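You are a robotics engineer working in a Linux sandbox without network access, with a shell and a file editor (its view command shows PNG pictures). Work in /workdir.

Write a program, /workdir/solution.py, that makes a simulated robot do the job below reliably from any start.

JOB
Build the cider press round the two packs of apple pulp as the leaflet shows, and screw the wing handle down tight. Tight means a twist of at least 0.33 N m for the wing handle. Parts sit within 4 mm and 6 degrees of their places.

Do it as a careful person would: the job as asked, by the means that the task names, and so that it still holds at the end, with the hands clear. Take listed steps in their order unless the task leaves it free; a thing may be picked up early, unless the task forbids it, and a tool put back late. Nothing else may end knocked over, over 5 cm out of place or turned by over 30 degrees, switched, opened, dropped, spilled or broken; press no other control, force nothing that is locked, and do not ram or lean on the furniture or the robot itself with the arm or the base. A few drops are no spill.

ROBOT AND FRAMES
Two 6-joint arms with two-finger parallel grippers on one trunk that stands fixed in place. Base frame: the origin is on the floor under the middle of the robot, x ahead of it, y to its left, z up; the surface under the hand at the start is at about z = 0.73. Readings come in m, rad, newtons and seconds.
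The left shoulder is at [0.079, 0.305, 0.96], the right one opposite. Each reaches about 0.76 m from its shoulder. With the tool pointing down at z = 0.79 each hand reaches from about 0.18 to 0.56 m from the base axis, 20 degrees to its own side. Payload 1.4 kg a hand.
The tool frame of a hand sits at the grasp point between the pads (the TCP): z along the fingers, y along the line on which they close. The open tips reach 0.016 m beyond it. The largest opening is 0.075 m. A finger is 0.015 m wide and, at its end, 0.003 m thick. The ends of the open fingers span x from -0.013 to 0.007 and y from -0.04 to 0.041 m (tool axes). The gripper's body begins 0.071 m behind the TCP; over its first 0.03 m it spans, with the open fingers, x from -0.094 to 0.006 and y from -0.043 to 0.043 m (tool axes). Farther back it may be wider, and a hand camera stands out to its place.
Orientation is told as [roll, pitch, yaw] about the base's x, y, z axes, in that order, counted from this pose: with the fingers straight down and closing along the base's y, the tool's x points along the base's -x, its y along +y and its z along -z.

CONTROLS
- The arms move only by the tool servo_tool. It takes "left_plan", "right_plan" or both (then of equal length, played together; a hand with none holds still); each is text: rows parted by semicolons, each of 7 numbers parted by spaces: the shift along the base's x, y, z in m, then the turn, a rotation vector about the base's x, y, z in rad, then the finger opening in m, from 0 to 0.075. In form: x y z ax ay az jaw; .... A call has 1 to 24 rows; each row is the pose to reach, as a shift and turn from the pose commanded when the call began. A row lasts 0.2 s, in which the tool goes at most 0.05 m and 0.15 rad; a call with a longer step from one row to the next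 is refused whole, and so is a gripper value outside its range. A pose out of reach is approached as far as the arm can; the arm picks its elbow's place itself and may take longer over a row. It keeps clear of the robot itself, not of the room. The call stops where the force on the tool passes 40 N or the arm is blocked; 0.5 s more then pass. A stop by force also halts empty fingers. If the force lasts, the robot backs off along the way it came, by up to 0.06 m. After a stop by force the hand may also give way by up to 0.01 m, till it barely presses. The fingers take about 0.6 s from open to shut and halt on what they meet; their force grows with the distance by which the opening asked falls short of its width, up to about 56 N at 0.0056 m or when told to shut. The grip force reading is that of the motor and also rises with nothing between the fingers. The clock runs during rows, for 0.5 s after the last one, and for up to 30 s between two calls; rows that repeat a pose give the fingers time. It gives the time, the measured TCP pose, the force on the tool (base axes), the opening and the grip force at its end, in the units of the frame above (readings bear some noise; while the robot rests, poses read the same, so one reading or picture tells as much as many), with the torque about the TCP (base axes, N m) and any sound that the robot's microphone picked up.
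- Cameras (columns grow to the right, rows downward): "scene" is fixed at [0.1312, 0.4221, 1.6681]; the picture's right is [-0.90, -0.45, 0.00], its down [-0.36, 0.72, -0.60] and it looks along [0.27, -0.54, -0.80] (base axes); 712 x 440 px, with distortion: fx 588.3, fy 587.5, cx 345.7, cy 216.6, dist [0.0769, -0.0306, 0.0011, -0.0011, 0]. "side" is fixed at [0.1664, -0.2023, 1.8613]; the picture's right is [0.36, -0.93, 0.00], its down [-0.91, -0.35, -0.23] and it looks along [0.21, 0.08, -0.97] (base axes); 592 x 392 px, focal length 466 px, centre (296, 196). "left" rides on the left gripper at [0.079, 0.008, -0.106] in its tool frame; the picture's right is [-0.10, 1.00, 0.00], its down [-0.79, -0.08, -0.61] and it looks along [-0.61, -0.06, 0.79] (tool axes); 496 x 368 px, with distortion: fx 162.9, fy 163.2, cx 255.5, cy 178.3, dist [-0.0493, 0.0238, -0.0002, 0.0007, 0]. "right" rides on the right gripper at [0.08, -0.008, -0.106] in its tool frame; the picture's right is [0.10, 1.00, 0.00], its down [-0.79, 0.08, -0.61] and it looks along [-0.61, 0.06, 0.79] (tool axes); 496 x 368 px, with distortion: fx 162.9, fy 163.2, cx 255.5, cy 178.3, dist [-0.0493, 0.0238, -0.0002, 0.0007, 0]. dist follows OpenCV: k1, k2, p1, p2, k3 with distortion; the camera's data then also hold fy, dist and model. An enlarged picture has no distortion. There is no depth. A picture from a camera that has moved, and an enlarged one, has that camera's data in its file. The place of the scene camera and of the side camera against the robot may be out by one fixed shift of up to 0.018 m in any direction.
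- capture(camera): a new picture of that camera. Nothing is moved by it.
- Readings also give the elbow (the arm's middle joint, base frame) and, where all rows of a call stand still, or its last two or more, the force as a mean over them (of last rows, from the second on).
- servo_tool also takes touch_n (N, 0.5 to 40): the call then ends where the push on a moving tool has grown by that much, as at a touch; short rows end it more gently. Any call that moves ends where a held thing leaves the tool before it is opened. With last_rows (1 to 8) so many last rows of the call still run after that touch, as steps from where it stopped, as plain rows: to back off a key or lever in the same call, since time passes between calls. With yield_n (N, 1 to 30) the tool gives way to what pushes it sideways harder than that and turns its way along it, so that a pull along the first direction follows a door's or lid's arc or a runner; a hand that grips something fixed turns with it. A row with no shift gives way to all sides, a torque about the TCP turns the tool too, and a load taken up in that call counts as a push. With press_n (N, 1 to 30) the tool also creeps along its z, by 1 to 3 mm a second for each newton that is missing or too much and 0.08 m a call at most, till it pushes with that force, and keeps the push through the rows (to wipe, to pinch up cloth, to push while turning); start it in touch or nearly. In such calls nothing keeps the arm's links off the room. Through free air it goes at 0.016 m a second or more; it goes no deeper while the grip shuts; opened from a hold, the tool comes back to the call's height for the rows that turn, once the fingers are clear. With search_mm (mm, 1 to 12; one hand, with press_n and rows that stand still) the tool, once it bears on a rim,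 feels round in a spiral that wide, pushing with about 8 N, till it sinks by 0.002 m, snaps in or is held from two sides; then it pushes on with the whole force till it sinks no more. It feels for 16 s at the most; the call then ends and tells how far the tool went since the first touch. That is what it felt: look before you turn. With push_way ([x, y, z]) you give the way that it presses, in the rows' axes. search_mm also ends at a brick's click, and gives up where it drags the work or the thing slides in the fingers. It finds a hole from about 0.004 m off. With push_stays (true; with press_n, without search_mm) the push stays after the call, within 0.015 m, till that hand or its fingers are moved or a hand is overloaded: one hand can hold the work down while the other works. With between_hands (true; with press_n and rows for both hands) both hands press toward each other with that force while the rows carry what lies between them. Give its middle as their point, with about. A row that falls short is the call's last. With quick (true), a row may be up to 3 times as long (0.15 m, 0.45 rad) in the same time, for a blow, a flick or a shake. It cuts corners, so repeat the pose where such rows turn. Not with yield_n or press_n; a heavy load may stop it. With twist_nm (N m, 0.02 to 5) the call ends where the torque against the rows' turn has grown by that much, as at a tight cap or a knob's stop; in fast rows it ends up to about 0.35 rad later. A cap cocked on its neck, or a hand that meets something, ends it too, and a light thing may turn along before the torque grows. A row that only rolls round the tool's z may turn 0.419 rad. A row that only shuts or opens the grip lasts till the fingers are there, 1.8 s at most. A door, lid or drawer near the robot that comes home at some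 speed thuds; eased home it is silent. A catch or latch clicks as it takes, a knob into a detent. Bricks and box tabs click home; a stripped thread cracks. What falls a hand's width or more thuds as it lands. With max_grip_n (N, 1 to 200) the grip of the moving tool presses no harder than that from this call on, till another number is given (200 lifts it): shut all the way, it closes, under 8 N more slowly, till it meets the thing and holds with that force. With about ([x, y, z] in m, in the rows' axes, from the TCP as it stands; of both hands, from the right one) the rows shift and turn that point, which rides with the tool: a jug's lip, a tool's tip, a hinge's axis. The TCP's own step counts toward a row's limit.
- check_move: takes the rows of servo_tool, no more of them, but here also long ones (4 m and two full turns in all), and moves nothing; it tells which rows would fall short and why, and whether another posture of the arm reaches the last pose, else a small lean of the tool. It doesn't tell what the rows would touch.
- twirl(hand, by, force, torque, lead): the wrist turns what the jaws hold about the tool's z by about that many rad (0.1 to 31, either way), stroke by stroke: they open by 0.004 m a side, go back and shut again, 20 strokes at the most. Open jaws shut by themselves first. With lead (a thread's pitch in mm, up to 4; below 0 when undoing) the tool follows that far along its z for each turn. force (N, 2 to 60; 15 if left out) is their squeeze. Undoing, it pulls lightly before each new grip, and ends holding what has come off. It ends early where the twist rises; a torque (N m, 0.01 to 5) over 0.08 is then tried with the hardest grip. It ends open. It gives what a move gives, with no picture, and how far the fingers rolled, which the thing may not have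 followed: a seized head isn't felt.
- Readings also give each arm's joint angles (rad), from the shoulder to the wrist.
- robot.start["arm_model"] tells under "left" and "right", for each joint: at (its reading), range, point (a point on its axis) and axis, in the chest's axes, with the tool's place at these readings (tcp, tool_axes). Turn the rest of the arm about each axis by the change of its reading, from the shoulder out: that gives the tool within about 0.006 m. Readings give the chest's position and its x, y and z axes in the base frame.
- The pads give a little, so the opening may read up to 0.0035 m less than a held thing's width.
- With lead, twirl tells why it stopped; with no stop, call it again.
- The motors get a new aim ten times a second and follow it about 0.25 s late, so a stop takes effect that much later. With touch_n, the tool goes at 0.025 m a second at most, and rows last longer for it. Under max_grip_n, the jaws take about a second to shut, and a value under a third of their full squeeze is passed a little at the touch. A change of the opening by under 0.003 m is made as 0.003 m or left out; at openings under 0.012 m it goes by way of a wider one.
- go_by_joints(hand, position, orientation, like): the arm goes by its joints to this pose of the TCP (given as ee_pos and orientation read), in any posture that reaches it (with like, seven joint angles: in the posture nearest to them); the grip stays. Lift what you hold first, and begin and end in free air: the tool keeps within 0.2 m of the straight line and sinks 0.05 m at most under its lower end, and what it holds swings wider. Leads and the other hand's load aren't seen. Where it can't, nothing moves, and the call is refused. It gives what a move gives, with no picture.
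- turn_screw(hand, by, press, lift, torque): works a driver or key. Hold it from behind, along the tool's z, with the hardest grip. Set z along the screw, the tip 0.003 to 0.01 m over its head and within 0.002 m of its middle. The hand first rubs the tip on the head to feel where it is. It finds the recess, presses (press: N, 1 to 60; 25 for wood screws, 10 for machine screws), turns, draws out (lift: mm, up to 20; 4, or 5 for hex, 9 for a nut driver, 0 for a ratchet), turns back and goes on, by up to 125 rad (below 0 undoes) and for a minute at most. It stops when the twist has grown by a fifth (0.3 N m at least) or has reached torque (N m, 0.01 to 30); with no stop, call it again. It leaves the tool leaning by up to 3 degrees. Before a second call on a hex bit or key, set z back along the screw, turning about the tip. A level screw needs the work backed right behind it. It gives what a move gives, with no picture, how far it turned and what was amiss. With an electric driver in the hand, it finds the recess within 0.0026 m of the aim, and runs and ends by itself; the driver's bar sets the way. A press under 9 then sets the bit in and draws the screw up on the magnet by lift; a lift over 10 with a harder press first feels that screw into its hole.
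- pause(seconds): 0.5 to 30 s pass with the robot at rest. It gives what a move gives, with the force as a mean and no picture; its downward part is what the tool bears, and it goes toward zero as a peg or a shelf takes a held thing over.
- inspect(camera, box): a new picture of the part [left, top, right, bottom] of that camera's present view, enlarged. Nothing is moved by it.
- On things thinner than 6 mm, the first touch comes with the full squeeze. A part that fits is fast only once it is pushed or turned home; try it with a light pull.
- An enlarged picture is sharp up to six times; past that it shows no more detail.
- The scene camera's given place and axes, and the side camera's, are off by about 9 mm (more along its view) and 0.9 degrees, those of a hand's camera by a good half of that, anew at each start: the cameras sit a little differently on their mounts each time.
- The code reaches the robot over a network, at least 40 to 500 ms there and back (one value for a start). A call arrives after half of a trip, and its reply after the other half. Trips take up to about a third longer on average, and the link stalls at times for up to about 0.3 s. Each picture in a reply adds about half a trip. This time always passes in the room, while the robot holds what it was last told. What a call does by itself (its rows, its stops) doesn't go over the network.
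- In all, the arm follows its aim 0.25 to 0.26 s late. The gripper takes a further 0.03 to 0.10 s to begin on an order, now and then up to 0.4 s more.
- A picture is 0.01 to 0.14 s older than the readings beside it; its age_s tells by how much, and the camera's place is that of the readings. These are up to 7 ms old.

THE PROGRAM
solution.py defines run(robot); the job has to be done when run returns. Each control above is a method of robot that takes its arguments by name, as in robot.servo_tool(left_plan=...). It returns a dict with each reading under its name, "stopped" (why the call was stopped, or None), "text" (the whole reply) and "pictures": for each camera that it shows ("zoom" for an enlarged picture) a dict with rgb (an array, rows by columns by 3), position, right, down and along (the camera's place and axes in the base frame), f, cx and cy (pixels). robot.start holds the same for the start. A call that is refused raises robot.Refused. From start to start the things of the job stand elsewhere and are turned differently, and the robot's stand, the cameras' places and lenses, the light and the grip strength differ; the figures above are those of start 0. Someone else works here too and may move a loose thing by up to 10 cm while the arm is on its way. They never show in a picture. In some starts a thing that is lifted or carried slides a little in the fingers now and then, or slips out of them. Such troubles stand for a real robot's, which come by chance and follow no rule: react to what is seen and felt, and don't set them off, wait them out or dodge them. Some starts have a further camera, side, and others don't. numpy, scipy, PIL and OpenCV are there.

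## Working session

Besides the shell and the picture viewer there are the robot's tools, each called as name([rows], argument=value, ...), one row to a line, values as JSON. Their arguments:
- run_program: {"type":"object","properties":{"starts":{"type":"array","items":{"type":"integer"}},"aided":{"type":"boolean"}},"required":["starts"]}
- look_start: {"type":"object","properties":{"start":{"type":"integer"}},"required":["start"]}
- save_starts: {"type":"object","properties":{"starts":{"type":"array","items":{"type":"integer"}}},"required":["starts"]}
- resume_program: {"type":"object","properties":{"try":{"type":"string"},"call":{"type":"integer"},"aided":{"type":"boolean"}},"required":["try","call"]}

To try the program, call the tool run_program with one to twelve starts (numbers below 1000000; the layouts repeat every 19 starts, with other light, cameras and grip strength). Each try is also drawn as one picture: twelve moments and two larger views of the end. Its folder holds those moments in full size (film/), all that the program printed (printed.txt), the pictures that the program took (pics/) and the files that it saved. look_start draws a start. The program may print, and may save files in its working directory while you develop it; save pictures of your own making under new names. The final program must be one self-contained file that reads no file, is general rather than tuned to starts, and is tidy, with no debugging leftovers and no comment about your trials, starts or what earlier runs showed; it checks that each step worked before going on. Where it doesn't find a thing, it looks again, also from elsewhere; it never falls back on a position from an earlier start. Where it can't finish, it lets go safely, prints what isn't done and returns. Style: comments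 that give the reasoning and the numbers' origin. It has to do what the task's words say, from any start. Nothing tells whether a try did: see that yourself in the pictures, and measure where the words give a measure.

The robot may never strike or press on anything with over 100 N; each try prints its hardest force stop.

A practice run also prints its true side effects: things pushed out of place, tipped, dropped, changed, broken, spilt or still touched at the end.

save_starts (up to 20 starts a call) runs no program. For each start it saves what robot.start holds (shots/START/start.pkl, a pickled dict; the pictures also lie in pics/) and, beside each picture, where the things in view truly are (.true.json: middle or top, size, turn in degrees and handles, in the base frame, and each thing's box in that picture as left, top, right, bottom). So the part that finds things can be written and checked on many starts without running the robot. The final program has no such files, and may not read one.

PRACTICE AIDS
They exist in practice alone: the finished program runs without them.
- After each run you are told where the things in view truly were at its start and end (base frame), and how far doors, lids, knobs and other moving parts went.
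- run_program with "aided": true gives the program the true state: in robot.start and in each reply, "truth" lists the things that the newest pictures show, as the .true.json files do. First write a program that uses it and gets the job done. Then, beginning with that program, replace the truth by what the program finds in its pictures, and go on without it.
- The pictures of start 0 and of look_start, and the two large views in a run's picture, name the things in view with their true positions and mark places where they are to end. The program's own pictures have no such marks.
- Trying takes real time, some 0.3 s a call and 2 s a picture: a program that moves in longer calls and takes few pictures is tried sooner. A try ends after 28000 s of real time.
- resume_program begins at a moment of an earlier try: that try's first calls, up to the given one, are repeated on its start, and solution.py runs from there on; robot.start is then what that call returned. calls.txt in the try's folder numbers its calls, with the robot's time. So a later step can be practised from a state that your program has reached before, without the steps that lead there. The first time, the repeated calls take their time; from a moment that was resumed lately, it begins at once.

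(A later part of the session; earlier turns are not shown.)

```bash
cd /workdir && cat src/e_parts.py src/f_belief.py
```

```text
# --------------------------------------------------------------------- parts
# All sizes are in metres and come from fitting these outlines to close pictures
# of the parts. Each part's frame has z up as it is fitted in the press, with its
# origin in the bottom face; round parts, packs and plates have it on their axis.
TABLE_Z, BOARD = 0.73, 0.009
SLOT_R, SLOT_TOP, PAN_FLOOR, SPINDLE_TOP = 0.0616, 0.047, 0.030, 0.2155
STAVE = np.array([0.011, 0.042, 0.115])
PACK_R, PACK_FLAT, PACK_H = 0.0482, 0.0082, 0.094
PLATE_H, BLOCK_H, COLLAR_H, WING_H = 0.037, 0.024, 0.014, 0.030


def pan_shape():
    """The spindle is the z axis, the spout points along -x and the rib runs along y."""
    s = Shape(0.003)
    s.arc(0.1006, 0.0447, 1, -1, 0.001)
    s.cylinder(0.107, 0.0275, 0.0447, 0.001, hollow=slab(PAN_FLOOR, 1, 0.1006))
    s.cylinder(0.0059, PAN_FLOOR, SPINDLE_TOP - 0.004, edges="v")
    s.cylinder(0.0042, SPINDLE_TOP - 0.004, SPINDLE_TOP, edges="t")
    for k in range(8):
        a = (k + 0.5) * math.pi / 4
        slot = s.walls(oblong(0.0563, 0.067, -0.0211, 0.0211, a), PAN_FLOOR, SLOT_TOP + 1e-5, 0.0006, -1, "t")
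        s.prism(oblong(0.0526, 0.072, -0.0246, 0.0246, a), PAN_FLOOR, SLOT_TOP, 0.0006, "t", slot)
    for a in (0, math.pi):
        s.prism(oblong(-0.0044, 0.0044, 0.007, 0.052, a), PAN_FLOOR, 0.0405, 0.0008, "t")
    gutter = s.walls(oblong(-0.14, -0.1, -0.012, 0.012), 0.026, 0.04, 0.0008, -1, "")
    s.prism(oblong(-0.1317, -0.1, -0.0157, 0.0157), 0.022, 0.038, 0.0008, "tbv", gutter)
    for k in range(4):
        a = (k + 0.5) * math.pi / 2
        s.cylinder(0.0135, 0, 0.029, 0, "b", centre=(0.0993 * math.cos(a), 0.0993 * math.sin(a)))
    return s.done()


def box_shape(x0, x1, y0, y1, z0, z1, bevel=0.0, step=0.002):
    s = Shape(step)
    s.prism(oblong(x0, x1, y0, y1), z0, z1, bevel)
    return s.done()


def stave_shape():
    """Both ends are chamfered all round."""
    s, (thick, wide, tall) = Shape(), STAVE * [0.5, 0.5, 1]
    rings = ((0.0016, 0), (0, 0.0032), (0, tall - 0.0032), (0.0016, tall))
    s.loft([np.c_[oblong(cut - thick, thick - cut, cut - wide, wide - cut), [z] * 4] for cut, z in rings], crease=0.3)
    return s.done()


def pack_shape():
    s = Shape(0.003)
    rings = ((0.0025, 0), (0, 0.008), (0, PACK_H - 0.008), (0.0025, PACK_H))
    s.loft([bow(PACK_R - inset, PACK_FLAT + inset, z, 10) for inset, z in rings])
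    return s.done()


def hoop_shape():
    s = Shape(0.003)
    s.cylinder(0.0765, 0, 0.0187, 0.001, hollow=s.bore(0.0555, 0.0157, 0.0187, 0.0003))
    for a in (0, math.pi):
        s.prism(oblong(-0.0155, 0.0155, 0.0634, 0.0687, a), 0.0187, 0.041, 0.0012)
    return s.done()


def plate_shape():
    s = Shape()
    s.loft([bow(0.0515, 0.0078, z, 12) for z in (0, 0.0132)], 0.0003)
    s.prism(oblong(0.0212, 0.0368, -0.0298, 0.0298), 0.0132, PLATE_H, 0.001)
    return s.done()


def block_shape():
    s = Shape()
    s.prism(oblong(-0.046, 0.046, -0.018, 0.018), 0, BLOCK_H, 0.0003, hollow=s.bore(0.0069, 0, BLOCK_H))
    return s.done()


def collar_shape():
    s = Shape()
    s.cylinder(0.019, 0, COLLAR_H, 0.0007, hollow=s.bore(0.0066, 0, COLLAR_H, 0.0007))
    return s.done()


def wing_shape():
    s = Shape()
    s.cylinder(0.015, 0, WING_H, 0.0007, hollow=s.bore(0.0061, 0, WING_H, 0.0005))
    for a in (0, math.pi):
        s.prism(oblong(-0.0055, 0.0055, 0.012, 0.0485, a), 0.013, WING_H, 0.0025)
    return s.done()


def rack_shape():
    """A board with four grooves across x, each for two staves; the origin is amid the staves, on the table."""
    s = Shape(0.004)
    s.prism(oblong(-0.1906, 0.112, -0.1153, 0.1153), 0, BOARD, 0.0005, "t")
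    for x in (np.arange(4) - 1.5) * 0.055:
        for side in (-0.0109, 0.0109):
            s.prism(oblong(x + side - 0.0046, x + side + 0.0046, -0.08, 0.08), BOARD, 0.0316, 0.0005, "t")
    return s.done()


def leaflet_shape():
    """An A3 card that leans back along x by 31 degrees, with its prop behind it."""
    s = Shape(0.012)
    s.loft([[[0.15, y, 0], [0, y, 0], [0.153, y, 0.2546]] for y in (-0.21, 0.21)])
    s.edges[s.edges[:, 0] > 0.601 * s.edges[:, 2] + 0.001, 14] = 2
    return s.done()


def finger_shape(sides, opening=0.0):
    """The fingers on the given sides (+1, -1) of the tool's y axis."""
    s = Shape()
    # In mm: z, then x of the back and of the front, then the thickness.
    layers = [(-57, -90, 10, 22), (-45, -86, 9.4, 17.8), (-35, -60, 8.7, 14.3), (-24, -37.8, 7.9, 10.3),
              (-12, -27.7, 7, 6.7), (9, -12.1, 5.5, 4.2), (16, -6, 5, 3.2)]
    for side in sides:
        rings = [np.c_[oblong(back, front, *sorted(side * (np.array([0.5, thick]) + 500 * opening))), [z] * 4] / 1000
                 for z, back, front, thick in layers]
        for pair in zip(rings, rings[1:]):
            s.loft(pair)
    # No edge shows where two layers meet, and near its root the finger is only roughly of this shape.
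    x, z, level = s.edges[:, 0], s.edges[:, 2], np.abs(s.edges[:, 5]) < 0.01
    s.edges[(level & (z < 0.015)) | (z < -0.045) | ((z < -0.024) & (x < 0)), 14] = 2
    return s.done()


def palm_shape():
    """The gripper's body and motor, in the tool's frame."""
    s = Shape(0.006)
    s.prism(oblong(-0.092, 0.008, -0.044, 0.044), -0.084, -0.057)
    s.cylinder(0.030, -0.2, -0.084, centre=(-TOOL_OFF, 0))
    return s.done()


def stalk_shape():
    """The hand's camera on its stalk, in the tool's frame."""
    s = Shape(0.006)
    s.prism(oblong(-0.02, 0.066, -0.016, 0.016), -0.125, -0.1)
    s.prism(oblong(0.064, 0.101, -0.024, 0.024), -0.131, -0.092)
    return s.done()


FINGERS, PALM, STALK = {side: finger_shape([side]) for side in (1, -1)}, palm_shape(), stalk_shape()
# Boxes round the upper arm, the forearm and the wrist, each with the joint whose frame it rides in.
LIMBS = [(1, box_shape(-0.035, 0.035, -0.045, 0.045, 0.04, UPPER + 0.04, step=0.015)),
         (2, box_shape(-0.04, FORE + 0.035, -0.04, 0.04, 0.015, FORE_UP + 0.035, step=0.015)),
         (3, box_shape(-0.04, 0.08, -0.036, 0.036, -WRIST - 0.035, 0.035, step=0.012))]

SHOULDER = Shape(0.01)
SHOULDER.cylinder(0.058, -0.085, 0.04, centre=(0.01, 0))
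SHOULDER.done()
# The palm, the camera and the limbs are known less well than the fingers, and count as that much larger.
MARGINS = {PALM: 0.002, STALK: 0.003, **{shape: 0.006 for _, shape in LIMBS}}


def hand_bodies(tool, opening):
    """Shapes and poses of the two fingers, the palm and the camera."""
    across = tool[..., :3, 1] * np.asarray(opening)[..., None] / 2
    return [(FINGERS[side], shifted(tool, side * across)) for side in FINGERS] + [(PALM, tool), (STALK, tool)]


def pinches(points, axis, width, cost=0.0, step=7.5):
    """Grips at `points` that close along the level `axis`, coming from every direction round it."""
    grips = []
    for point in np.array(points, float).reshape(-1, 3) / 1000:
        for angle in np.arange(-180, 180, step) * DEG:
            along = rot(np.multiply(axis, angle)) @ -UP
            # The middle of a pad's flat end lies 6 mm beyond the TCP.
            grips.append((pose(np.c_[np.cross(axis, along), axis, along], point - 0.006 * along), width / 1000, cost))
    return grips


class Kind:
    """A sort of part: its shape, the turns that leave it looking the same, and the ways to hold it.

    `rough` is how closely its outline follows the model.
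    """

    def __init__(self, name, shape, symmetry=1, grips=(), rough=0.0003):
        self.name, self.shape, self.rough = name, shape, rough
        self.turns = np.array([pose(rz(2 * math.pi * k / symmetry)) for k in range(symmetry)])
        if grips:
            tools, widths, costs = map(np.array, zip(*grips))
            gaps = [clearance(body, poses, shape, np.eye(4), 0.003) for body, poses in hand_bodies(tools, widths + 0.006)]
            free = np.min(gaps, 0) > 0.0015
            self.tools, self.widths, self.costs = tools[free], widths[free], costs[free]


def part_kinds():
    """Points are in mm in the part's frame; a grip costs more the less firmly it holds."""
    x, y = np.eye(3)[:2]
    stave, pack, hoop, plate, block, collar, wing = ([] for _ in range(7))
    for z, cost in ((111, 1.0), (106, 0.4), (98, 0.1), (85, 0.1), (65, 0.2), (48, 0.3)):
        stave += pinches([0, 0, z], y, 42, cost + 0.3) + pinches([0, 0, z], x, 11, cost)
        stave += pinches([[0, -12, z], [0, 12, z]], x, 11, cost + 0.3, 15)
    hoop += pinches([0, 66, 32], y, 5.3) + pinches([0, 66, 32], -y, 5.3)
    for sign in (1, -1):
        for off, width, cost in ((0, 40, 0), (10, 39.7, 0.1), (17, 38.5, 0.4), (23, 37, 1.0)):
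            for side in {off, -off}:
                pack += pinches([[8.2 + width / 2, side, z] for z in (84, 74, 55)], sign * x, width, cost)
        for a in np.arange(-60, 61, 20) * DEG:
            hoop += pinches(rz(a) @ [66, 0, 13], sign * rz(a) @ x, 21, 0.8, 15)
        for off, cost in ((0, 0), (11, 0.2), (21, 0.5)):
            plate += pinches([[29, side, 28] for side in {off, -off}], sign * x, 15.6, cost)
        plate += pinches([29, 0, 28], sign * y, 59.6, 0.2)
    for off, cost in ((0, 0), (14, 0.2), (28, 0.6)):
        block += pinches([[side, 0, 15] for side in {off, -off}], y, 36, cost)
    for z, cost in ((10, 0), (12, 0.2), (14, 0.6)):
        collar += pinches([0, 0, z], y, 38, cost)
    wing += pinches([0, 0, 16], x, 30) + pinches([0, 0, 22], x, 30, 0.2)
    wing += pinches([[0, 30, 22], [0, -30, 22]], x, 11, 0.5)
    return {kind.name: kind for kind in (
        Kind("pan", pan_shape()), Kind("rack", rack_shape(), rough=0.0006), Kind("leaflet", leaflet_shape(), rough=0.002),
        Kind("board", box_shape(-0.135, 0.135, -0.1225, 0.1225, 0, BOARD, 0.0005, 0.004), 2, rough=0.0006),
        Kind("stave", stave_shape(), 2, stave), Kind("pack", pack_shape(), 1, pack, 0.0015),
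        Kind("hoop", hoop_shape(), 2, hoop), Kind("plate", plate_shape(), 1, plate),
        Kind("block", block_shape(), 2, block), Kind("collar", collar_shape(), 24, collar),
        Kind("wing", wing_shape(), 2, wing))}


# -------------------------------------------------------------------- belief
class Belief:
    """One Kalman filter over the errors of everything whose pose matters.

    Cameras, arms and things all enrol here. A picture tells how a thing lies
    against a camera; the filter shares the surprise out among them, so the arms
    and cameras get calibrated by the same looks that find the parts.
    """

    def __init__(self):
        self.cov = np.zeros((0, 0))
        self.members = []

    def enrol(self, member, spread):
        start = len(self.cov)
        self.cov = block_diag(self.cov, np.diag(np.square(spread)))
        self.members.append(member)
        return slice(start, len(self.cov))

    def retire(self, member):
        keep = np.r_[:member.slot.start, member.slot.stop:len(self.cov)]
        self.cov, size = self.cov[np.ix_(keep, keep)], len(self.cov) - len(keep)
        place = self.members.index(member)
        del self.members[place]
        for later in self.members[place:]:
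            later.slot = slice(later.slot.start - size, later.slot.stop - size)

    @contextlib.contextmanager
    def trial(self):
        """Whatever is taken in meanwhile is forgotten again."""
        cov, members, states = self.cov.copy(), list(self.members), [dict(vars(member)) for member in self.members]
        yield
        self.cov, self.members = cov, members
        for member, state in zip(members, states):
            vars(member).update(state)

    def relation(self, frame, other):
        """How the twist of `frame` against `other` (None: the base), in its own axes, hangs on the errors."""
        return adjoint(inv(frame.T)) @ (frame.jacobian() - (other.jacobian() if other else 0))

    def spread(self, frame, other):
        H = self.relation(frame, other)
        return H @ self.cov @ H.T

    def fuse(self, frame, other, seen, info, pull=np.zeros(6)):
        """Take in that `frame` lies at `seen` in `other`; info and pull are the fit's curvature and slope."""
        applied = np.zeros(len(self.cov))
        for _ in range(3):
            H = self.relation(frame, other)
            miss = twist_of(inv(frame.T) @ (other.T if other else np.eye(4)) @ seen)
            PH = self.cov @ H.T
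            gain = PH @ np.linalg.inv(np.eye(6) + info @ H @ PH)
            errors = gain @ (info @ (miss + H @ applied) + pull)
            for member in self.members:
                member.correct((errors - applied)[member.slot])
            applied = errors
        self.cov -= gain @ info @ PH.T
        self.cov = (self.cov + self.cov.T) / 2


class Frame:
    """A pose in a parent frame (None: the base), with an uncertain twist in its own axes."""

    def __init__(self, belief, parent, local, spread):
        self.belief, self.parent, self.local = belief, parent, local
        self.slot = belief.enrol(self, spread)

    @property
    def T(self):
        return self.parent.T @ self.local if self.parent else self.local

    def jacobian(self):
        J = self.parent.jacobian() if self.parent else np.zeros((6, len(self.belief.cov)))
        J[:, self.slot] += adjoint(self.T)
        return J

    def correct(self, errors):
        self.local = nudged(self.local, errors)

    def attach(self, parent):
        """From now on ride with `parent`."""
        H, cov = self.belief.relation(self, parent), self.belief.cov
        self.local = inv(parent.T) @ self.T if parent else self.T
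        self.parent = parent
        cov[self.slot] = H @ cov
        cov[:, self.slot] = cov @ H.T

    def loosen(self, spread, axes=None):
        """Allow for an unseen shift and turn along and about `axes` (its own if None)."""
        A = np.eye(6) if axes is None else adjoint(inv(self.T) @ axes)
        self.belief.cov[self.slot, self.slot] += A @ np.diag(np.square(spread)) @ A.T

    def reset(self, parent, local, spread, axes=None):
        """Forget what was known, and start anew."""
        self.parent, self.local = parent, local
        self.belief.cov[self.slot] = self.belief.cov[:, self.slot] = 0
        self.loosen(spread, axes)


def spread6(shift, turn):
    """Six spreads from one or three for the shift (mm) and for the turn (degrees)."""
    return np.r_[np.ones(3) * shift / 1000, np.ones(3) * turn * DEG]
```

```bash
cd /workdir && cat src/g_arm.py src/h_sight.py
```

```text
# ---------------------------------------------------------------------- arms
class Trouble(Exception):
    """A step did not go as planned."""


def room(bodies, obstacles, cap=0.012):
    """For each pose of the moving bodies, the least gap to the obstacles, up to `cap`."""
    boxes = np.array([apply(T, shape.corners) for shape, T in obstacles])
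    lows, highs = boxes.min(1), boxes.max(1)
    gaps = np.full(len(bodies[0][1]), cap)
    for shape, poses in bodies:
        extra = MARGINS.get(shape, 0.0)
        box = apply(poses, shape.corners)
        near = ((box.min(1)[:, None] < highs + cap + extra) & (box.max(1)[:, None] > lows - cap - extra)).all(2)
        for k in np.nonzero(near.any(0))[0]:
            rows = np.nonzero(near[:, k] & (gaps > 0))[0]
            if len(rows):
                gaps[rows] = np.minimum(gaps[rows], clearance(shape, poses[rows], *obstacles[k], cap + extra) - extra)
    return gaps


class Arm:
    """One arm: where its tool truly is, and moves to true poses.

    The true joint angles are the read ones plus fixed offsets (the task gives 2
    to 6 degrees at the tool) plus a sag in proportion to the weight's lever about
    each joint, and the whole arm stands a little shifted and tilted. What is left
    is play, a twist of the tool that fades as it moves. The read angles in turn
    trail the aim as springs do, and by their friction.
    """

    PLAY = spread6(0.9, 0.17)
    GIVE = 1 / np.array([80, 80, 80, 11, 10, 10])    # rad per N m, from how far the joints trail under a known weight
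    HAND_WEIGHT, HAND_CENTRE = 9.0, np.array([-0.04, 0, -0.1])

    def __init__(self, robot, belief, hand):
        self.robot, self.belief, self.hand = robot, belief, hand
        self.errors, self.trim = np.zeros(24), np.zeros(6)    # offsets, sags, play, stand
        offsets, sags = [0.015, 0.015, 0.015, 0.05, 0.04, 0.04], [0, 0.03, 0.03, 0.1, 0.1, 0.1]
        self.slot = belief.enrol(self, np.r_[offsets, sags, self.PLAY, spread6(4, [0.3, 0.7, 0.05])])
        self.foot = pose(None, [SWIVEL_X, SIDE[hand] * SWIVEL_Y, SHOULDER_Z])
        self.reading = self.held = None
        self.load = 0.0, np.zeros(3)    # the weight that the tool bears, and its centre
        self.read(robot.start)
        self.aim, self.jaw = self.reading, self.opening
        # At the start the TCP is only millimetres off its reading, so the shift all but cancels the offsets there.
        mix = np.eye(24)
        mix[18:21, :6] = -(adjoint(pose(None, -self.T[:3, 3])) @ joint_twists(hand, self.q))[:3]
        belief.cov[self.slot, self.slot] = mix @ belief.cov[self.slot, self.slot] @ mix.T

    def read(self, reply):
        self.angles = joints_of(self.hand, reply[self.hand + "_joint angles"])
        turn = Rotation.from_euler("xyz", reply[self.hand + "_orientation"]).as_matrix()
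        # The pose and the joint angles are read with separate noise, so their mean is better than either.
        reading = blend(pose(turn @ TOOL_DOWN, reply[self.hand + "_ee_pos"]), fk(self.hand, self.angles), 0.4)
        self.opening = reply[self.hand + "_finger_gap"]
        self.force, self.torque = (np.array(reply[self.hand + key]) for key in ("_wrist_force", "_wrist_torque"))
        if self.reading is not None:
            shift, turn = gap(self.reading, reading)
            keep = math.exp(-norm(shift) / 0.08 - norm(turn) / 0.4 - 0.06 * (norm(shift) > 0.00025))
            play, cov = slice(self.slot.start + 12, self.slot.start + 18), self.belief.cov
            self.errors[12:18] *= keep
            cov[play] *= keep
            cov[:, play] *= keep
            cov[play, play] += np.diag(self.PLAY ** 2) * (1 - keep ** 2)
        self.reading = reading
        self.levers = self.levers_at(self.angles)
        self.residue = inv(fk(self.hand, self.angles)) @ reading
        self.correct(0)

    def torques(self, q, force, point, twist=np.zeros(3)):
        """The joint torques with which `point` (tool frame) exerts a force and a twist (base axes)."""
        return joint_twists(self.hand, q).T @ np.r_[force, np.cross(apply(fk(self.hand, q), point), force) + twist]

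    def levers_at(self, q):
        weight, centre = self.load
        return self.torques(q, -UP, self.HAND_CENTRE) + self.torques(q, -UP * weight / self.HAND_WEIGHT, centre)

    def correct(self, errors):
        self.errors = self.errors + errors
        self.q = self.angles + self.errors[:6] + self.errors[6:12] * self.levers
        self.stand = nudged(self.foot, self.errors[18:]) @ inv(self.foot)
        self.T = nudged(self.tool_at(self.q) @ self.residue, self.errors[12:18])

    def jacobian(self):
        J, twists = np.zeros((6, len(self.belief.cov))), adjoint(self.stand) @ joint_twists(self.hand, self.q)
        J[:, self.slot] = np.c_[twists, twists * self.levers, adjoint(self.T), adjoint(self.stand @ self.foot)]
        return J

    def tool_at(self, q):
        return self.stand @ fk(self.hand, q)

    def solve(self, T):
        """The true joint angles for true tool poses, and their reserve."""
        return ik(self.hand, inv(self.stand) @ T, self.q - self.angles)

    def bodies(self, q=None, opening=None, tool=None):
        """Shapes and poses of the fingers, palm, camera and limbs, now or at other joint angles."""
        frames = self.stand @ links(self.hand, self.q if q is None else q)
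        if tool is None:
            tool = self.T if q is None else frames[..., 6, :, :]
        return (hand_bodies(tool, self.opening if opening is None else opening)
                + [(shape, frames[..., joint, :, :]) for joint, shape in LIMBS])

    def room(self, q, opening, obstacles, cap, load=None):
        """For each posture, the least gap to the obstacles and to the arm's own root; `load` is a shape and its grip."""
        bodies = self.bodies(q, np.broadcast_to(opening, len(q)))
        carried = [(load[0], bodies[2][1] @ load[1])] if load else []
        gaps = room(bodies + carried, obstacles, cap)
        for shape, poses in bodies[:4] + carried:
            for own in ((SHOULDER, self.stand @ links(self.hand, q)[:, 0]), bodies[4]):
                gaps = np.minimum(gaps, clearance(shape, poses, *own, cap))
        return gaps

    def command(self, q):
        """The joint aims that, but for friction, hold the load at the true angles q."""
        read = q - self.errors[:6] - self.errors[6:12] * self.levers_at(q - (self.q - self.angles))
        return read + self.GIVE * self.torques(q, UP * self.load[0], self.load[1])

    def aim_for(self, T, force=np.zeros(3), point=np.zeros(3), twist=np.zeros(3)):
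        """The aim that has the tool at the true pose T, pushing with `force` at `point` and twisting."""
        q = self.solve(T)[0]
        return fk(self.hand, self.command(q) + self.trim + self.GIVE * self.torques(q, force, point, twist))

    def retrim(self):
        """In free air, put down to friction whatever the tool now trails its aim."""
        self.trim = np.clip(ik(self.hand, self.aim)[0] - self.command(self.solve(self.T)[0]), -0.04, 0.04)

    def run(self, aims, **options):
        """Command a row for each of `aims`; returns why it stopped, or None."""
        for k in range(0, len(aims), 24):
            rows = [np.r_[np.concatenate(gap(self.aim, T)), self.jaw] for T in aims[k:k + 24]]
            plan = "; ".join(" ".join(f"{value:.5f}" for value in row) for row in rows)
            reply = self.robot.servo_tool(**{self.hand + "_plan": plan}, **options)
            self.read(reply)
            stopped = reply["stopped"] or ("out of reach" if f"{self.hand} hand out of reach" in reply["text"] else None)
            self.aim = self.reading if stopped else aims[k:k + 24][-1]
            if stopped:
                return stopped
        return None

    def paced(self, aims, pace):
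        """Rows from the present aim through `aims`, of at most `pace` m and 4 rad a metre of it, easing in and out."""
        aims = [self.aim, *aims]
        steps = [max(norm(d) / pace, norm(w) / min(0.14, 4 * pace + 0.02), 1e-6)
                 for d, w in map(gap, aims, aims[1:])]
        marks = np.r_[0, np.cumsum(steps)]
        n = math.ceil(marks[-1] + (1.0 if marks[-1] > 1 else 0))
        speed = np.ones(n)
        speed[[0, -1]] = 0.5 if n > 2 else 1
        rows = []
        for mark in np.cumsum(speed) / speed.sum() * marks[-1]:
            k = min(np.searchsorted(marks, mark) - 1, len(steps) - 1)
            rows.append(blend(aims[k], aims[k + 1], (mark - marks[k]) / steps[k]))
        return rows

    def move(self, aims, pace):
        stopped = self.run(self.paced(aims, pace))
        if stopped:
            raise Trouble(f"the {self.hand} arm was stopped: {stopped}")

    def follow(self, path):
        """Go through true joint angles in free air."""
        self.trim = np.zeros(6)
        self.move([fk(self.hand, self.command(q)) for q in path], 0.03 if self.held else 0.042)

    def line(self, T, pace=0.015, **push):
        """Go straight to the true pose T."""
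        shift, turn = gap(self.T, T)
        n = 1 + int(norm(shift) / 0.03 + norm(turn) / 0.2)
        self.move([self.aim_for(blend(self.T, T, (k + 1) / n), **push) for k in range(n)], pace)

    def settle(self, T, within=0.0012, point=np.zeros(3), tries=4):
        """Go straight to T in free air, and on till `point` (tool frame) is `within` of its place."""
        for _ in range(tries):
            self.retrim()
            if norm(apply(self.T, point) - apply(T, point)) < within and norm(gap(self.T, T)[1]) < 8 * within:
                break
            self.line(T)

    def fingers(self, opening, **options):
        self.jaw = min(0.075, max(0.0, opening))
        self.run([self.aim] * 2, **options)


# --------------------------------------------------------------------- sight
class Camera(Frame):
    """A camera, fixed or on an arm. The task gives 9 mm and 0.9 degrees for the former, half for the latter."""

    def __init__(self, belief, name, picture, arm=None):
        self.name, self.lens = name, View(picture)
        if arm:
            super().__init__(belief, arm, inv(arm.reading) @ self.lens.given, spread6(4, 0.6))
        else:
            super().__init__(belief, None, self.lens.given, spread6([10, 10, 14], 0.9))

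    def box_round(self, pts):
        """The part of the picture that holds the points, enlarged six times at the most; None if out of view."""
        pts = apply(inv(self.T), pts)
        px = self.lens.project(pts[pts[:, 2] > 0.02])
        size = np.array([self.lens.width, self.lens.height], float)
        if not self.lens.inside(px).any():
            return None
        low, high = np.clip(px.min(0), 0, size), np.clip(px.max(0), 0, size)
        half = size / 2 * min(1, max(1 / 6, 1.12 * ((high - low) / size).max()))
        middle = np.clip((low + high) / 2, half, size - half)
        return [int(round(v)) for v in np.r_[middle - half, middle + half]]


class Shot(Frame):
    """A picture with the place that its camera had, which later findings still refine."""

    def __init__(self, camera, picture, robot_then):
        super().__init__(camera.belief, camera, np.eye(4), np.zeros(6))
        self.attach(None)
        self.name, self.view, self.robot_then = camera.name, View(picture), robot_then


class Outline:
    """The edge samples of a shape at pose X (camera frame) that neither it nor `screens` hide."""

    def __init__(self, lens, shape, X, screens=(), most=500):
        self.lens = lens
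        points, tangents, stretch, sharp = shape.outline(inv(X)[:3, 3])
        pick = np.linspace(0, len(points) - 1, min(len(points), 2 * most)).astype(int)
        self.points, self.tangents = points[pick], tangents[pick]
        ends = apply(X, sharp[pick])
        ranges = np.linalg.norm(ends, axis=1)
        px, _, length = self.place(X)
        keep = lens.inside(px) & (ends[:, 2] > 0.02) & (length * ranges > 0.25 * lens.focal[0])
        for k, (screen, T) in enumerate([(shape, X), *screens]):
            if keep.any():
                rays = (ends[keep] / ranges[keep, None]) @ T[:3, :3]
                keep[keep] = screen.depth(inv(T)[:3, 3], rays, 0.0006) > ranges[keep] - (0.003 if k else 0.0012)
        self.points, self.tangents = self.points[keep], self.tangents[keep]
        self.count = int(keep.sum())
        self.scale = lens.focal[0] / np.maximum(ends[keep, 2], 0.02)
        _, index, members = np.unique(stretch[pick][keep], return_inverse=True, return_counts=True)
        # A stretch of edge counts as one measurement, and a short one as less.
        self.share = 1 / np.maximum(members[index], 4)

    def place(self, X):
        """Pixels and normals of the samples at pose X, and how many pixels a metre along the edge makes."""
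        px = self.lens.project(apply(X, self.points))
        along = (self.lens.project(apply(X, self.points + 1e-4 * self.tangents)) - px) / 1e-4
        length = np.linalg.norm(along, axis=1) + 1e-9
        return px, along[:, ::-1] * [-1, 1] / length[:, None], length

    def motion(self, X):
        """How the pixels move with a twist of the shape: [sample, 2, 6]."""
        px = self.lens.project(apply(X, self.points))
        moved = np.array([nudged(X, 1e-6 * twist) for twist in np.eye(6)])
        return np.moveaxis(self.lens.project(apply(moved, self.points)) - px, 0, 2) / 1e-6

    def error(self, rough):
        """Spread (px) of a stretch about the model, for a shape that is true to `rough` m."""
        return np.hypot(0.45, rough * self.scale)

    def promise(self, X, rough):
        """The information on the pose that a picture is likely to give, if half of the edges show."""
        J = np.einsum("nij,ni->nj", self.motion(X), self.place(X)[1])
        return J.T @ (J * (0.5 * self.share / self.error(rough) ** 2)[:, None])


class Fit:
    """The pose of an outline that suits a picture best, from a start and held by a prior at X0."""

    def __init__(self, view, outline, X0, prior, rough, start, gates):
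        firmness, error = np.linalg.inv(prior), outline.error(rough)
        X = nudged(X0, start)
        for gate in (*gates, 0, 0):
            gate = np.hypot(gate, np.hypot(0.9, error))
            px, normals, _ = outline.place(X)
            offsets, strengths = view.edges_near(px, normals, int(2.5 * gate.max() + 1))
            strengths = strengths * np.exp(-0.5 * (offsets / gate[:, None]) ** 2)
            best = np.arange(outline.count), strengths.argmax(1)
            miss, match = offsets[best], strengths[best]
            J = np.einsum("nij,ni->nj", outline.motion(X), normals)
            weights = match * outline.share / (gate ** 2 - 0.9 ** 2)
            self.pose, self.info, self.pull = X, J.T @ (J * weights[:, None]), J.T @ (weights * miss)
            away = twist_of(inv(X0) @ X)
            X = nudged(X, np.linalg.solve(self.info + firmness, self.pull - firmness @ away))
        self.stretches = outline.share.sum()
        self.quality = float(match @ outline.share / self.stretches)
        self.surprise = float(away @ firmness @ away)
        self.merit = 3 * self.quality * min(self.stretches, 40) - self.surprise / 2


def match(view, outline, X0, prior, rough):
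    """Fit an outline to a picture; where the prior leaves it more than a few pixels, try many starts."""
    px, normals, _ = outline.place(X0)
    motion = outline.motion(X0)
    across = np.einsum("nij,ni->nj", motion, normals)
    reach = math.sqrt(np.einsum("ni,ij,nj->n", across, prior, across).mean())
    fits = [Fit(view, outline, X0, prior, rough, np.zeros(6), [min(reach, 5), min(reach / 2, 2)])]
    if reach > 2:
        rng = np.random.default_rng(1)
        root = np.linalg.cholesky(prior)
        few = rng.permutation(outline.count)[:160]
        draws = 1.3 * rng.normal(size=(int(min(4000, 300 * reach)), 6))
        blur = min(8, 2 + int(reach / 4))
        while True:
            moved = px[few] + np.einsum("nij,hj->hni", motion[few] @ root, draws)
            scores = view.edge_score(moved, normals[few], blur).mean(1) - 0.002 * (draws ** 2).sum(1)
            draws = draws[np.argsort(-scores)[:25]]
            if blur <= 1:
                break
            draws = np.vstack([draws, np.repeat(draws, 30, 0) + rng.normal(size=(750, 6)) * min(0.5, blur / reach)])
            blur = int(blur / 1.5)
        tried = [np.zeros(6)]
        for twist in draws @ root.T:
            if len(tried) < 5 and all(np.abs(across @ (twist - other)).mean() > 1.5 for other in tried):
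                tried.append(twist)
                fits.append(Fit(view, outline, X0, prior, rough, twist, [3, 2, 1]))
    return max(fits, key=lambda fit: fit.merit)
```

```bash
cd /workdir && cat src/i_cell.py src/k_find.py
```

```text
# ------------------------------------------------------------- the workplace
class Thing(Frame):
    def __init__(self, belief, kind, parent, local, spread):
        super().__init__(belief, parent, local, spread)
        self.kind, self.shape, self.name = kind, kind.shape, kind.name
        self.fitted = False


class Cell:
    """The robot, its cameras and the things before it, as far as they are known."""

    def __init__(self, robot):
        self.robot, self.belief, self.kinds = robot, Belief(), part_kinds()
        self.arms = {hand: Arm(robot, self.belief, hand) for hand in SIDE}
        self.cameras = {name: Camera(self.belief, name, picture, self.arms.get(name))
                        for name, picture in robot.start["pictures"].items()}
        self.things, self.pan = [], None
        # The table, and the plate and post of the robot's own stand.
        self.fixtures = [(box_shape(0.2, 1.2, -1.2, 1.2, 0.6, TABLE_Z, step=0.5), np.eye(4)),
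                         (box_shape(-0.2, 0.168, -0.428, 0.428, 0.8, 0.883, step=0.02), np.eye(4)),
                         (box_shape(-0.17, -0.07, -0.05, 0.05, 0.875, 1.7, step=0.03), np.eye(4))]

    def add(self, kind, parent, local, spread):
        self.things.append(Thing(self.belief, self.kinds[kind], parent, local, spread))
        return self.things[-1]

    def forget(self, thing):
        self.things.remove(thing)
        self.belief.retire(thing)

    def other(self, arm):
        return next(a for a in self.arms.values() if a is not arm)

    def screens(self, camera, but=None):
        """All that may hide something from a camera or in a shot, in its frame."""
        bodies = [(t.shape, t.T) for t in self.things if t is not but and not isinstance(t.parent, Arm)]
        bodies += camera.robot_then if isinstance(camera, Shot) else self.robot_before(camera)
        to_camera = inv(camera.T)
        return [(shape, to_camera @ T) for shape, T, *owner in bodies + self.fixtures[1:3] if owner != [but]]

    def robot_before(self, camera):
        """The arms and what they hold, but for the camera's own housing."""
        bodies = [(arm.held.shape, arm.held.T, arm.held) for arm in self.arms.values() if arm.held]
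        for arm in self.arms.values():
            bodies += [body for body in arm.bodies() if not (arm is camera.parent and body[0] is STALK)]
        return bodies

    def hidden(self, camera, pts):
        """Which of the points the arms hide from a camera, or hid in a shot."""
        rays = pts - camera.T[:3, 3]
        ranges = np.linalg.norm(rays, axis=1)
        bodies = camera.robot_then if isinstance(camera, Shot) else self.robot_before(camera)
        depths = [shape.depth(apply(inv(T), camera.T[:3, 3]), rays / ranges[:, None] @ T[:3, :3]) for shape, T, *_ in bodies]
        return np.min(depths, 0) < ranges

    def shoot(self, camera, pts=None):
        """Take a picture, enlarged round the points if there are any; None if they are out of view."""
        if pts is None:
            reply = self.robot.capture(camera=camera.name)
        elif box := camera.box_round(pts):
            reply = self.robot.inspect(camera=camera.name, box=box)
        else:
            return None
        return Shot(camera, next(iter(reply["pictures"].values())), self.robot_before(camera))

    def try_fit(self, shot, thing):
        """Fit a thing to a shot; None if too little of it would be in view."""
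        X = inv(shot.T) @ thing.T
        outline = Outline(shot.view, thing.shape, X, self.screens(shot, thing))
        if outline.share.sum() < 3:
            return None
        prior = self.belief.spread(thing, shot) + np.diag(spread6(0.3, 0.1) ** 2)
        fit = match(shot.view, outline, X, prior, thing.kind.rough)
        fit.good = fit.quality > 0.4 and fit.surprise < 40
        return fit

    def track(self, shot, thing):
        """Fit a thing to a shot, and take the result in if it is good."""
        fit = self.try_fit(shot, thing)
        if fit and fit.good:
            self.take_in(fit, thing, shot)
        return fit

    def take_in(self, fit, frame, camera):
        # However many edges agree, lens and model leave about 0.1 mm and 0.05 degrees.
        soften = np.linalg.inv(np.eye(6) + fit.info @ np.diag(spread6(0.1, 0.05) ** 2))
        self.belief.fuse(frame, camera, fit.pose, soften @ fit.info, soften @ fit.pull)

    def look(self, camera, things, pts=None):
        """Take a picture round `pts` (or round the things) and track the things in turn."""
        shot = self.shoot(camera, np.vstack([apply(t.T, t.shape.points) for t in things]) if pts is None else pts)
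        if shot is None:
            return {}
        fits = {thing: self.track(shot, thing) for thing in things}
        self.belief.retire(shot)
        return {thing: fit for thing, fit in fits.items() if fit}

    def measure(self, thing, base, point, enough, most=3, also=()):
        """Look from the cameras that tell most, till `point` of a thing is known against `base` to `enough` (m).

        Returns the fits of the thing.
        """
        near = apply(base.T, base.shape.points) if isinstance(base, Thing) else np.zeros((0, 3))
        near = near[np.linalg.norm(near - apply(thing.T, point), axis=1) < 0.07]
        pts = np.vstack([apply(thing.T, thing.shape.points), near])
        things = [t for t in (base, *also, thing) if isinstance(t, Thing)]
        cameras, fits = list(self.cameras.values()), []

        def doubt(cov):
            H = adjoint(pose(None, -point)) @ self.belief.relation(thing, base)
            spread = H @ cov @ H.T
            return math.sqrt(np.trace(spread[:3, :3]) + 0.025 ** 2 * np.trace(spread[3:, 3:]))

        def promise(camera):
            box, cov = camera.box_round(pts), self.belief.cov
            for t in things if box else ():
                X = inv(camera.T) @ t.T
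                outline = Outline(camera.lens.enlarged(box), t.shape, X, self.screens(camera, t), 150)
                if outline.share.sum() >= 3:
                    H, info = self.belief.relation(t, camera), outline.promise(X, t.kind.rough)
                    PH = cov @ H.T
                    cov = cov - PH @ np.linalg.solve(np.eye(6) + info @ H @ PH, info) @ PH.T
            return doubt(cov)

        while cameras and len(fits) < most:
            now, outlook = doubt(self.belief.cov), [promise(camera) for camera in cameras]
            if any(fit.good for fit in fits) and (now < enough or min(outlook) > 0.88 * now):
                break
            fit = self.look(cameras.pop(int(np.argmin(outlook))), things, pts).get(thing)
            fits += [fit] if fit else []
        return fits

    def find_fingers(self, arm):
        """A hand's camera sits some millimetres off its given place: measure that on the fingers."""
        camera, jaws = self.cameras[arm.hand], finger_shape([1, -1], arm.opening)
        shot = self.shoot(camera, apply(arm.T, jaws.edges[jaws.edges[:, 14] < 2, :3]))
        self.belief.retire(shot)
        X = inv(camera.T) @ arm.T
        prior = self.belief.spread(arm, camera) + np.diag(spread6(0.3, 0.1) ** 2)
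        fit = match(shot.view, Outline(shot.view, jaws, X), X, prior, 0.0004)
        if fit.quality > 0.45:
            self.take_in(fit, arm, camera)
        return fit.quality > 0.45

    def obstacles(self, arm=None, skip=()):
        """What `arm` must keep clear of; with no arm, all that stays where it is."""
        bodies = [(t.shape, t.T) for t in self.things if t not in skip and not isinstance(t.parent, Arm)]
        if arm:
            other = self.other(arm)
            bodies += other.bodies() + ([(other.held.shape, other.held.T)] if other.held else [])
        return bodies + self.fixtures
# ------------------------------------------------------------ finding things
def level_grid(low, high, step):
    """Points [row, column, 2] of a level plane; rows run along x and columns along y."""
    return np.stack(np.meshgrid(*(np.arange(a, b, step) for a, b in zip(low, high)), indexing="ij"), -1)


def patch(middle, half_x, half_y, height):
    """Points all through a box that stands on `middle`."""
    steps = np.linspace(-1, 1, 4)
    return np.array(list(itertools.product(half_x * steps, half_y * steps, (0, height)))) + middle


def laid_flat(shot, image, grid, z):
    """What `image` (of the shot's size) shows at each point of a level plane, and where that is in view."""
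    pts = apply(inv(shot.T), np.dstack([grid, np.full(grid.shape[:2], z)]))
    px = shot.view.project(pts)
    seen = shot.view.inside(px) & (pts[..., 2] > 0.05)
    return cv2.remap(image, px.astype(np.float32), None, cv2.INTER_LINEAR, borderMode=cv2.BORDER_REPLICATE), seen


def redness(rgb):
    """1 for the red paint, 0 for oak and all else."""
    c = rgb.astype(np.float32)
    return np.clip(((c[..., 0] - c[..., 1:].max(-1)) / (c[..., 0] + 20) - 0.42) / 0.12, 0, 1)


def resting(shape, up):
    """The pose of a shape on level ground at the origin, with its own direction `up` pointing up."""
    up = unit(up)
    R = rot(unit(np.cross(up, UP) + [1e-9, 0, 0]) * math.acos(up[2]))
    pts = shape.points @ R.T
    return pose(R, -np.r_[(R @ shape.middle)[:2], pts[:, 2].min()])


class Relief:
    """The level edges on which several shots agree, layer by layer over a piece of the table.

    An edge that lies in a layer falls on the same line from every camera; all others are scattered.
    """

    STEP, LAYER = 0.0025, 0.003

    def __init__(self, cell, shots, low, high):
        self.shots, self.grid, self.layers = shots, level_grid(low, high, self.STEP), {}
        self.images = []
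        for shot in shots:
            view = shot.view
            px = level_grid((4, 4), (view.height, view.width), 8)[..., ::-1]
            hidden = cell.hidden(shot, apply(shot.T, 1.5 * view.rays(px))).reshape(px.shape[:2])
            free = cv2.resize(cv2.erode(np.float32(~hidden), None), (view.width, view.height))
            self.images.append(np.dstack([view.colour, free]))

    def layer(self, k):
        if k not in self.layers:
            total, count = 0, 1.0
            for shot, image in zip(self.shots, self.images):
                flat, seen = laid_flat(shot, image, self.grid, TABLE_Z + k * self.LAYER)
                seen = np.float32(seen) * flat[..., 3]
                total, count = total + edge_field(flat[..., :3].copy()) * seen[..., None], count + seen
            self.layers[k] = cv2.split(cv2.GaussianBlur(total / count[..., None], (0, 0), 0.7))
        return self.layers[k]

    def search(self, shape, rests, span, count):
        """The best `count` poses of a shape in any of its `rests`, turned about the vertical by up to `span`."""
        best, poses = np.full(self.grid.shape[:2], -1, np.float32), []
        which = np.zeros(best.shape, int)
        for rest in rests:
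            eye = apply(inv(rest), [0, 0, 50])
            points, tangents, _, sharp = shape.outline(eye)
            ranges = np.linalg.norm(sharp - eye, axis=1)
            shown = shape.depth(eye, (sharp - eye) / ranges[:, None], 0.0006) > ranges - 0.0012
            points, tangents = apply(rest, points), tangents @ rest[:3, :3].T
            pick = np.nonzero(shown & (np.abs(tangents[:, 2]) < 0.6))[0]
            pick = pick[np.linspace(0, len(pick) - 1, min(len(pick), 90)).astype(int)]
            points, angles = points[pick], np.arctan2(tangents[pick, 1], tangents[pick, 0])
            layers = [self.layer(round((z - TABLE_Z) / self.LAYER)) for z in points[:, 2]]
            for yaw in np.linspace(0, span, math.ceil(span * np.linalg.norm(points[:, :2], axis=1).max() / 0.005), False):
                score = np.zeros_like(best)
                for (i, j), angle, layer in zip(np.round(points @ rz(-yaw)[:, :2] / self.STEP).astype(int), angles, layers):
                    here = np.s_[max(-i, 0):len(best) - max(i, 0), max(-j, 0):best.shape[1] - max(j, 0)]
                    there = np.s_[max(i, 0):len(best) - max(-i, 0), max(j, 0):best.shape[1] - max(-j, 0)]
                    score[here] += math.cos(2 * (angle + yaw)) * layer[0][there] - math.sin(2 * (angle + yaw)) * layer[1][there]
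                score /= len(points)
                which[score > best] = len(poses)
                best = np.maximum(best, score)
                poses.append(pose(rz(yaw)) @ rest)
        found = []
        for _ in range(count):
            at = np.unravel_index(best.argmax(), best.shape)
            found.append((float(best[at]), shifted(poses[which[at]], [*self.grid[at], 0])))
            best[np.linalg.norm(self.grid - self.grid[at], axis=2) < 0.012] = -1
        return found


class Scout:
    """Finds the pan and the parts, and finds them again when they have been moved."""

    def __init__(self, cell):
        self.cell = cell

    def find_pan(self):
        """The pan is the red disc on which the cameras agree; its spout and rib tell its turn."""
        cell, step, height = self.cell, 0.005, 0.04
        grid = level_grid((0.15, -0.7), (0.95, 0.7), step)
        r = np.linalg.norm(level_grid((-0.17, -0.17), (0.171, 0.171), step), axis=2)
        disc, ring = r < 0.095, (r > 0.135) & (r < 0.17)
        kernel = (disc / disc.sum() - ring / ring.sum()).astype(np.float32)
        shots, maps = [cell.shoot(camera) for camera in cell.cameras.values()], []
        for shot in shots:
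            red, seen = laid_flat(shot, redness(shot.view.rgb), grid, TABLE_Z + height)
            maps.append(cv2.filter2D(red * seen, -1, kernel))
        spot = grid.reshape(-1, 2)[cv2.GaussianBlur(sum(maps), (0, 0), 4).argmax()]
        pan = cell.add("pan", None, pose(None, [*spot, TABLE_Z]), spread6([40, 40, 0.5], [0.05, 0.05, 6]))
        near, cameras = np.linalg.norm(grid - spot, axis=2) < 0.07, []
        for shot, score in zip(shots, maps):
            if (score * near).max() > 0.55:
                # Each camera's own peak tells in which direction it sees the pan, to about 8 mm.
                peak = np.r_[grid.reshape(-1, 2)[(score * near).argmax()], TABLE_Z]
                ray = unit(peak - shot.T[:3, 3])
                info = block_diag(np.eye(3) - np.outer(ray, ray), np.zeros((3, 3))) / 0.008 ** 2
                cell.belief.fuse(pan, shot, inv(shot.T) @ pose(None, peak), info)
                cameras.append(cell.cameras[shot.name])
            cell.belief.retire(shot)
        shots = [cell.shoot(camera, 1.15 * pan.shape.points + pan.T[:3, 3]) for camera in cameras]

        def merit(T):
            pan.local = T
            return sum(fit.merit for shot in shots if (fit := cell.try_fit(shot, pan)))

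        # The slots repeat every 45 degrees.
        for turns in ((-15, 0, 15), range(0, 360, 45)):
            pan.local = max([pan.local @ pose(rz(a * DEG)) for a in turns], key=merit)
        fits = [cell.track(shot, pan) for shot in shots]
        for shot in shots:
            cell.belief.retire(shot)
        if any(fit and fit.quality > 0.5 for fit in fits):
            cell.pan = pan
        else:
            cell.forget(pan)
        return cell.pan is not None

    def survey(self):
        """Find the pan, then return shots of the table on both sides of it."""
        cell, shots = self.cell, []
        # Till the things are known, the hands keep over the height of the tallest.
        cell.fixtures.append((box_shape(0.25, 1.0, -0.9, 0.9, TABLE_Z, TABLE_Z + 0.21, step=0.1), np.eye(4)))
        for arm in cell.arms.values():
            arm.jaw = 0.075
            park(cell, arm, patch([0.5, 0, TABLE_Z], 0.12, 0.25, 0.05))
            cell.find_fingers(arm)
        if not self.find_pan():
            raise Trouble("the pan is not to be seen")
        middle = cell.pan.T[:3, 3]
        cell.fixtures[-1] = box_shape(0.25, 1.0, -0.9, 0.9, TABLE_Z, TABLE_Z + 0.125, step=0.1), np.eye(4)
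        leaflet = cell.add("leaflet", None, pose(None, middle + [0.15, 0, 0]), spread6([20, 20, 1], [0.2, 1.5, 4]))
        fixed = [camera for camera in cell.cameras.values() if camera.parent is None]
        for camera in fixed:
            cell.look(camera, [leaflet])
        for hand, arm in cell.arms.items():
            camera, before = cell.cameras[hand], [arm.q]
            side, pan = patch(middle + [-0.04, 0.32 * SIDE[hand], 0], 0.22, 0.19, 0.08), patch(middle, 0.1, 0.1, 0.15)
            pending = list(fixed)
            # The pan is a mark for where the camera is; two more postures round it complete the arm's calibration.
            for pts in (side, side, side, pan, pan, None):
                if pts is None:
                    park(cell, arm, pan)
                else:
                    vantage(cell, arm, pts, before)
                cell.look(camera, [cell.pan])
                if pts is side:
                    shots.append(cell.shoot(camera, side))
                for other in list(pending):
                    if pts is None or cell.hidden(other, side).mean() < 0.04:
                        shots.append(cell.shoot(other, side))
                        pending.remove(other)
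        del cell.fixtures[-1]
        return [shot for shot in shots if shot]
```

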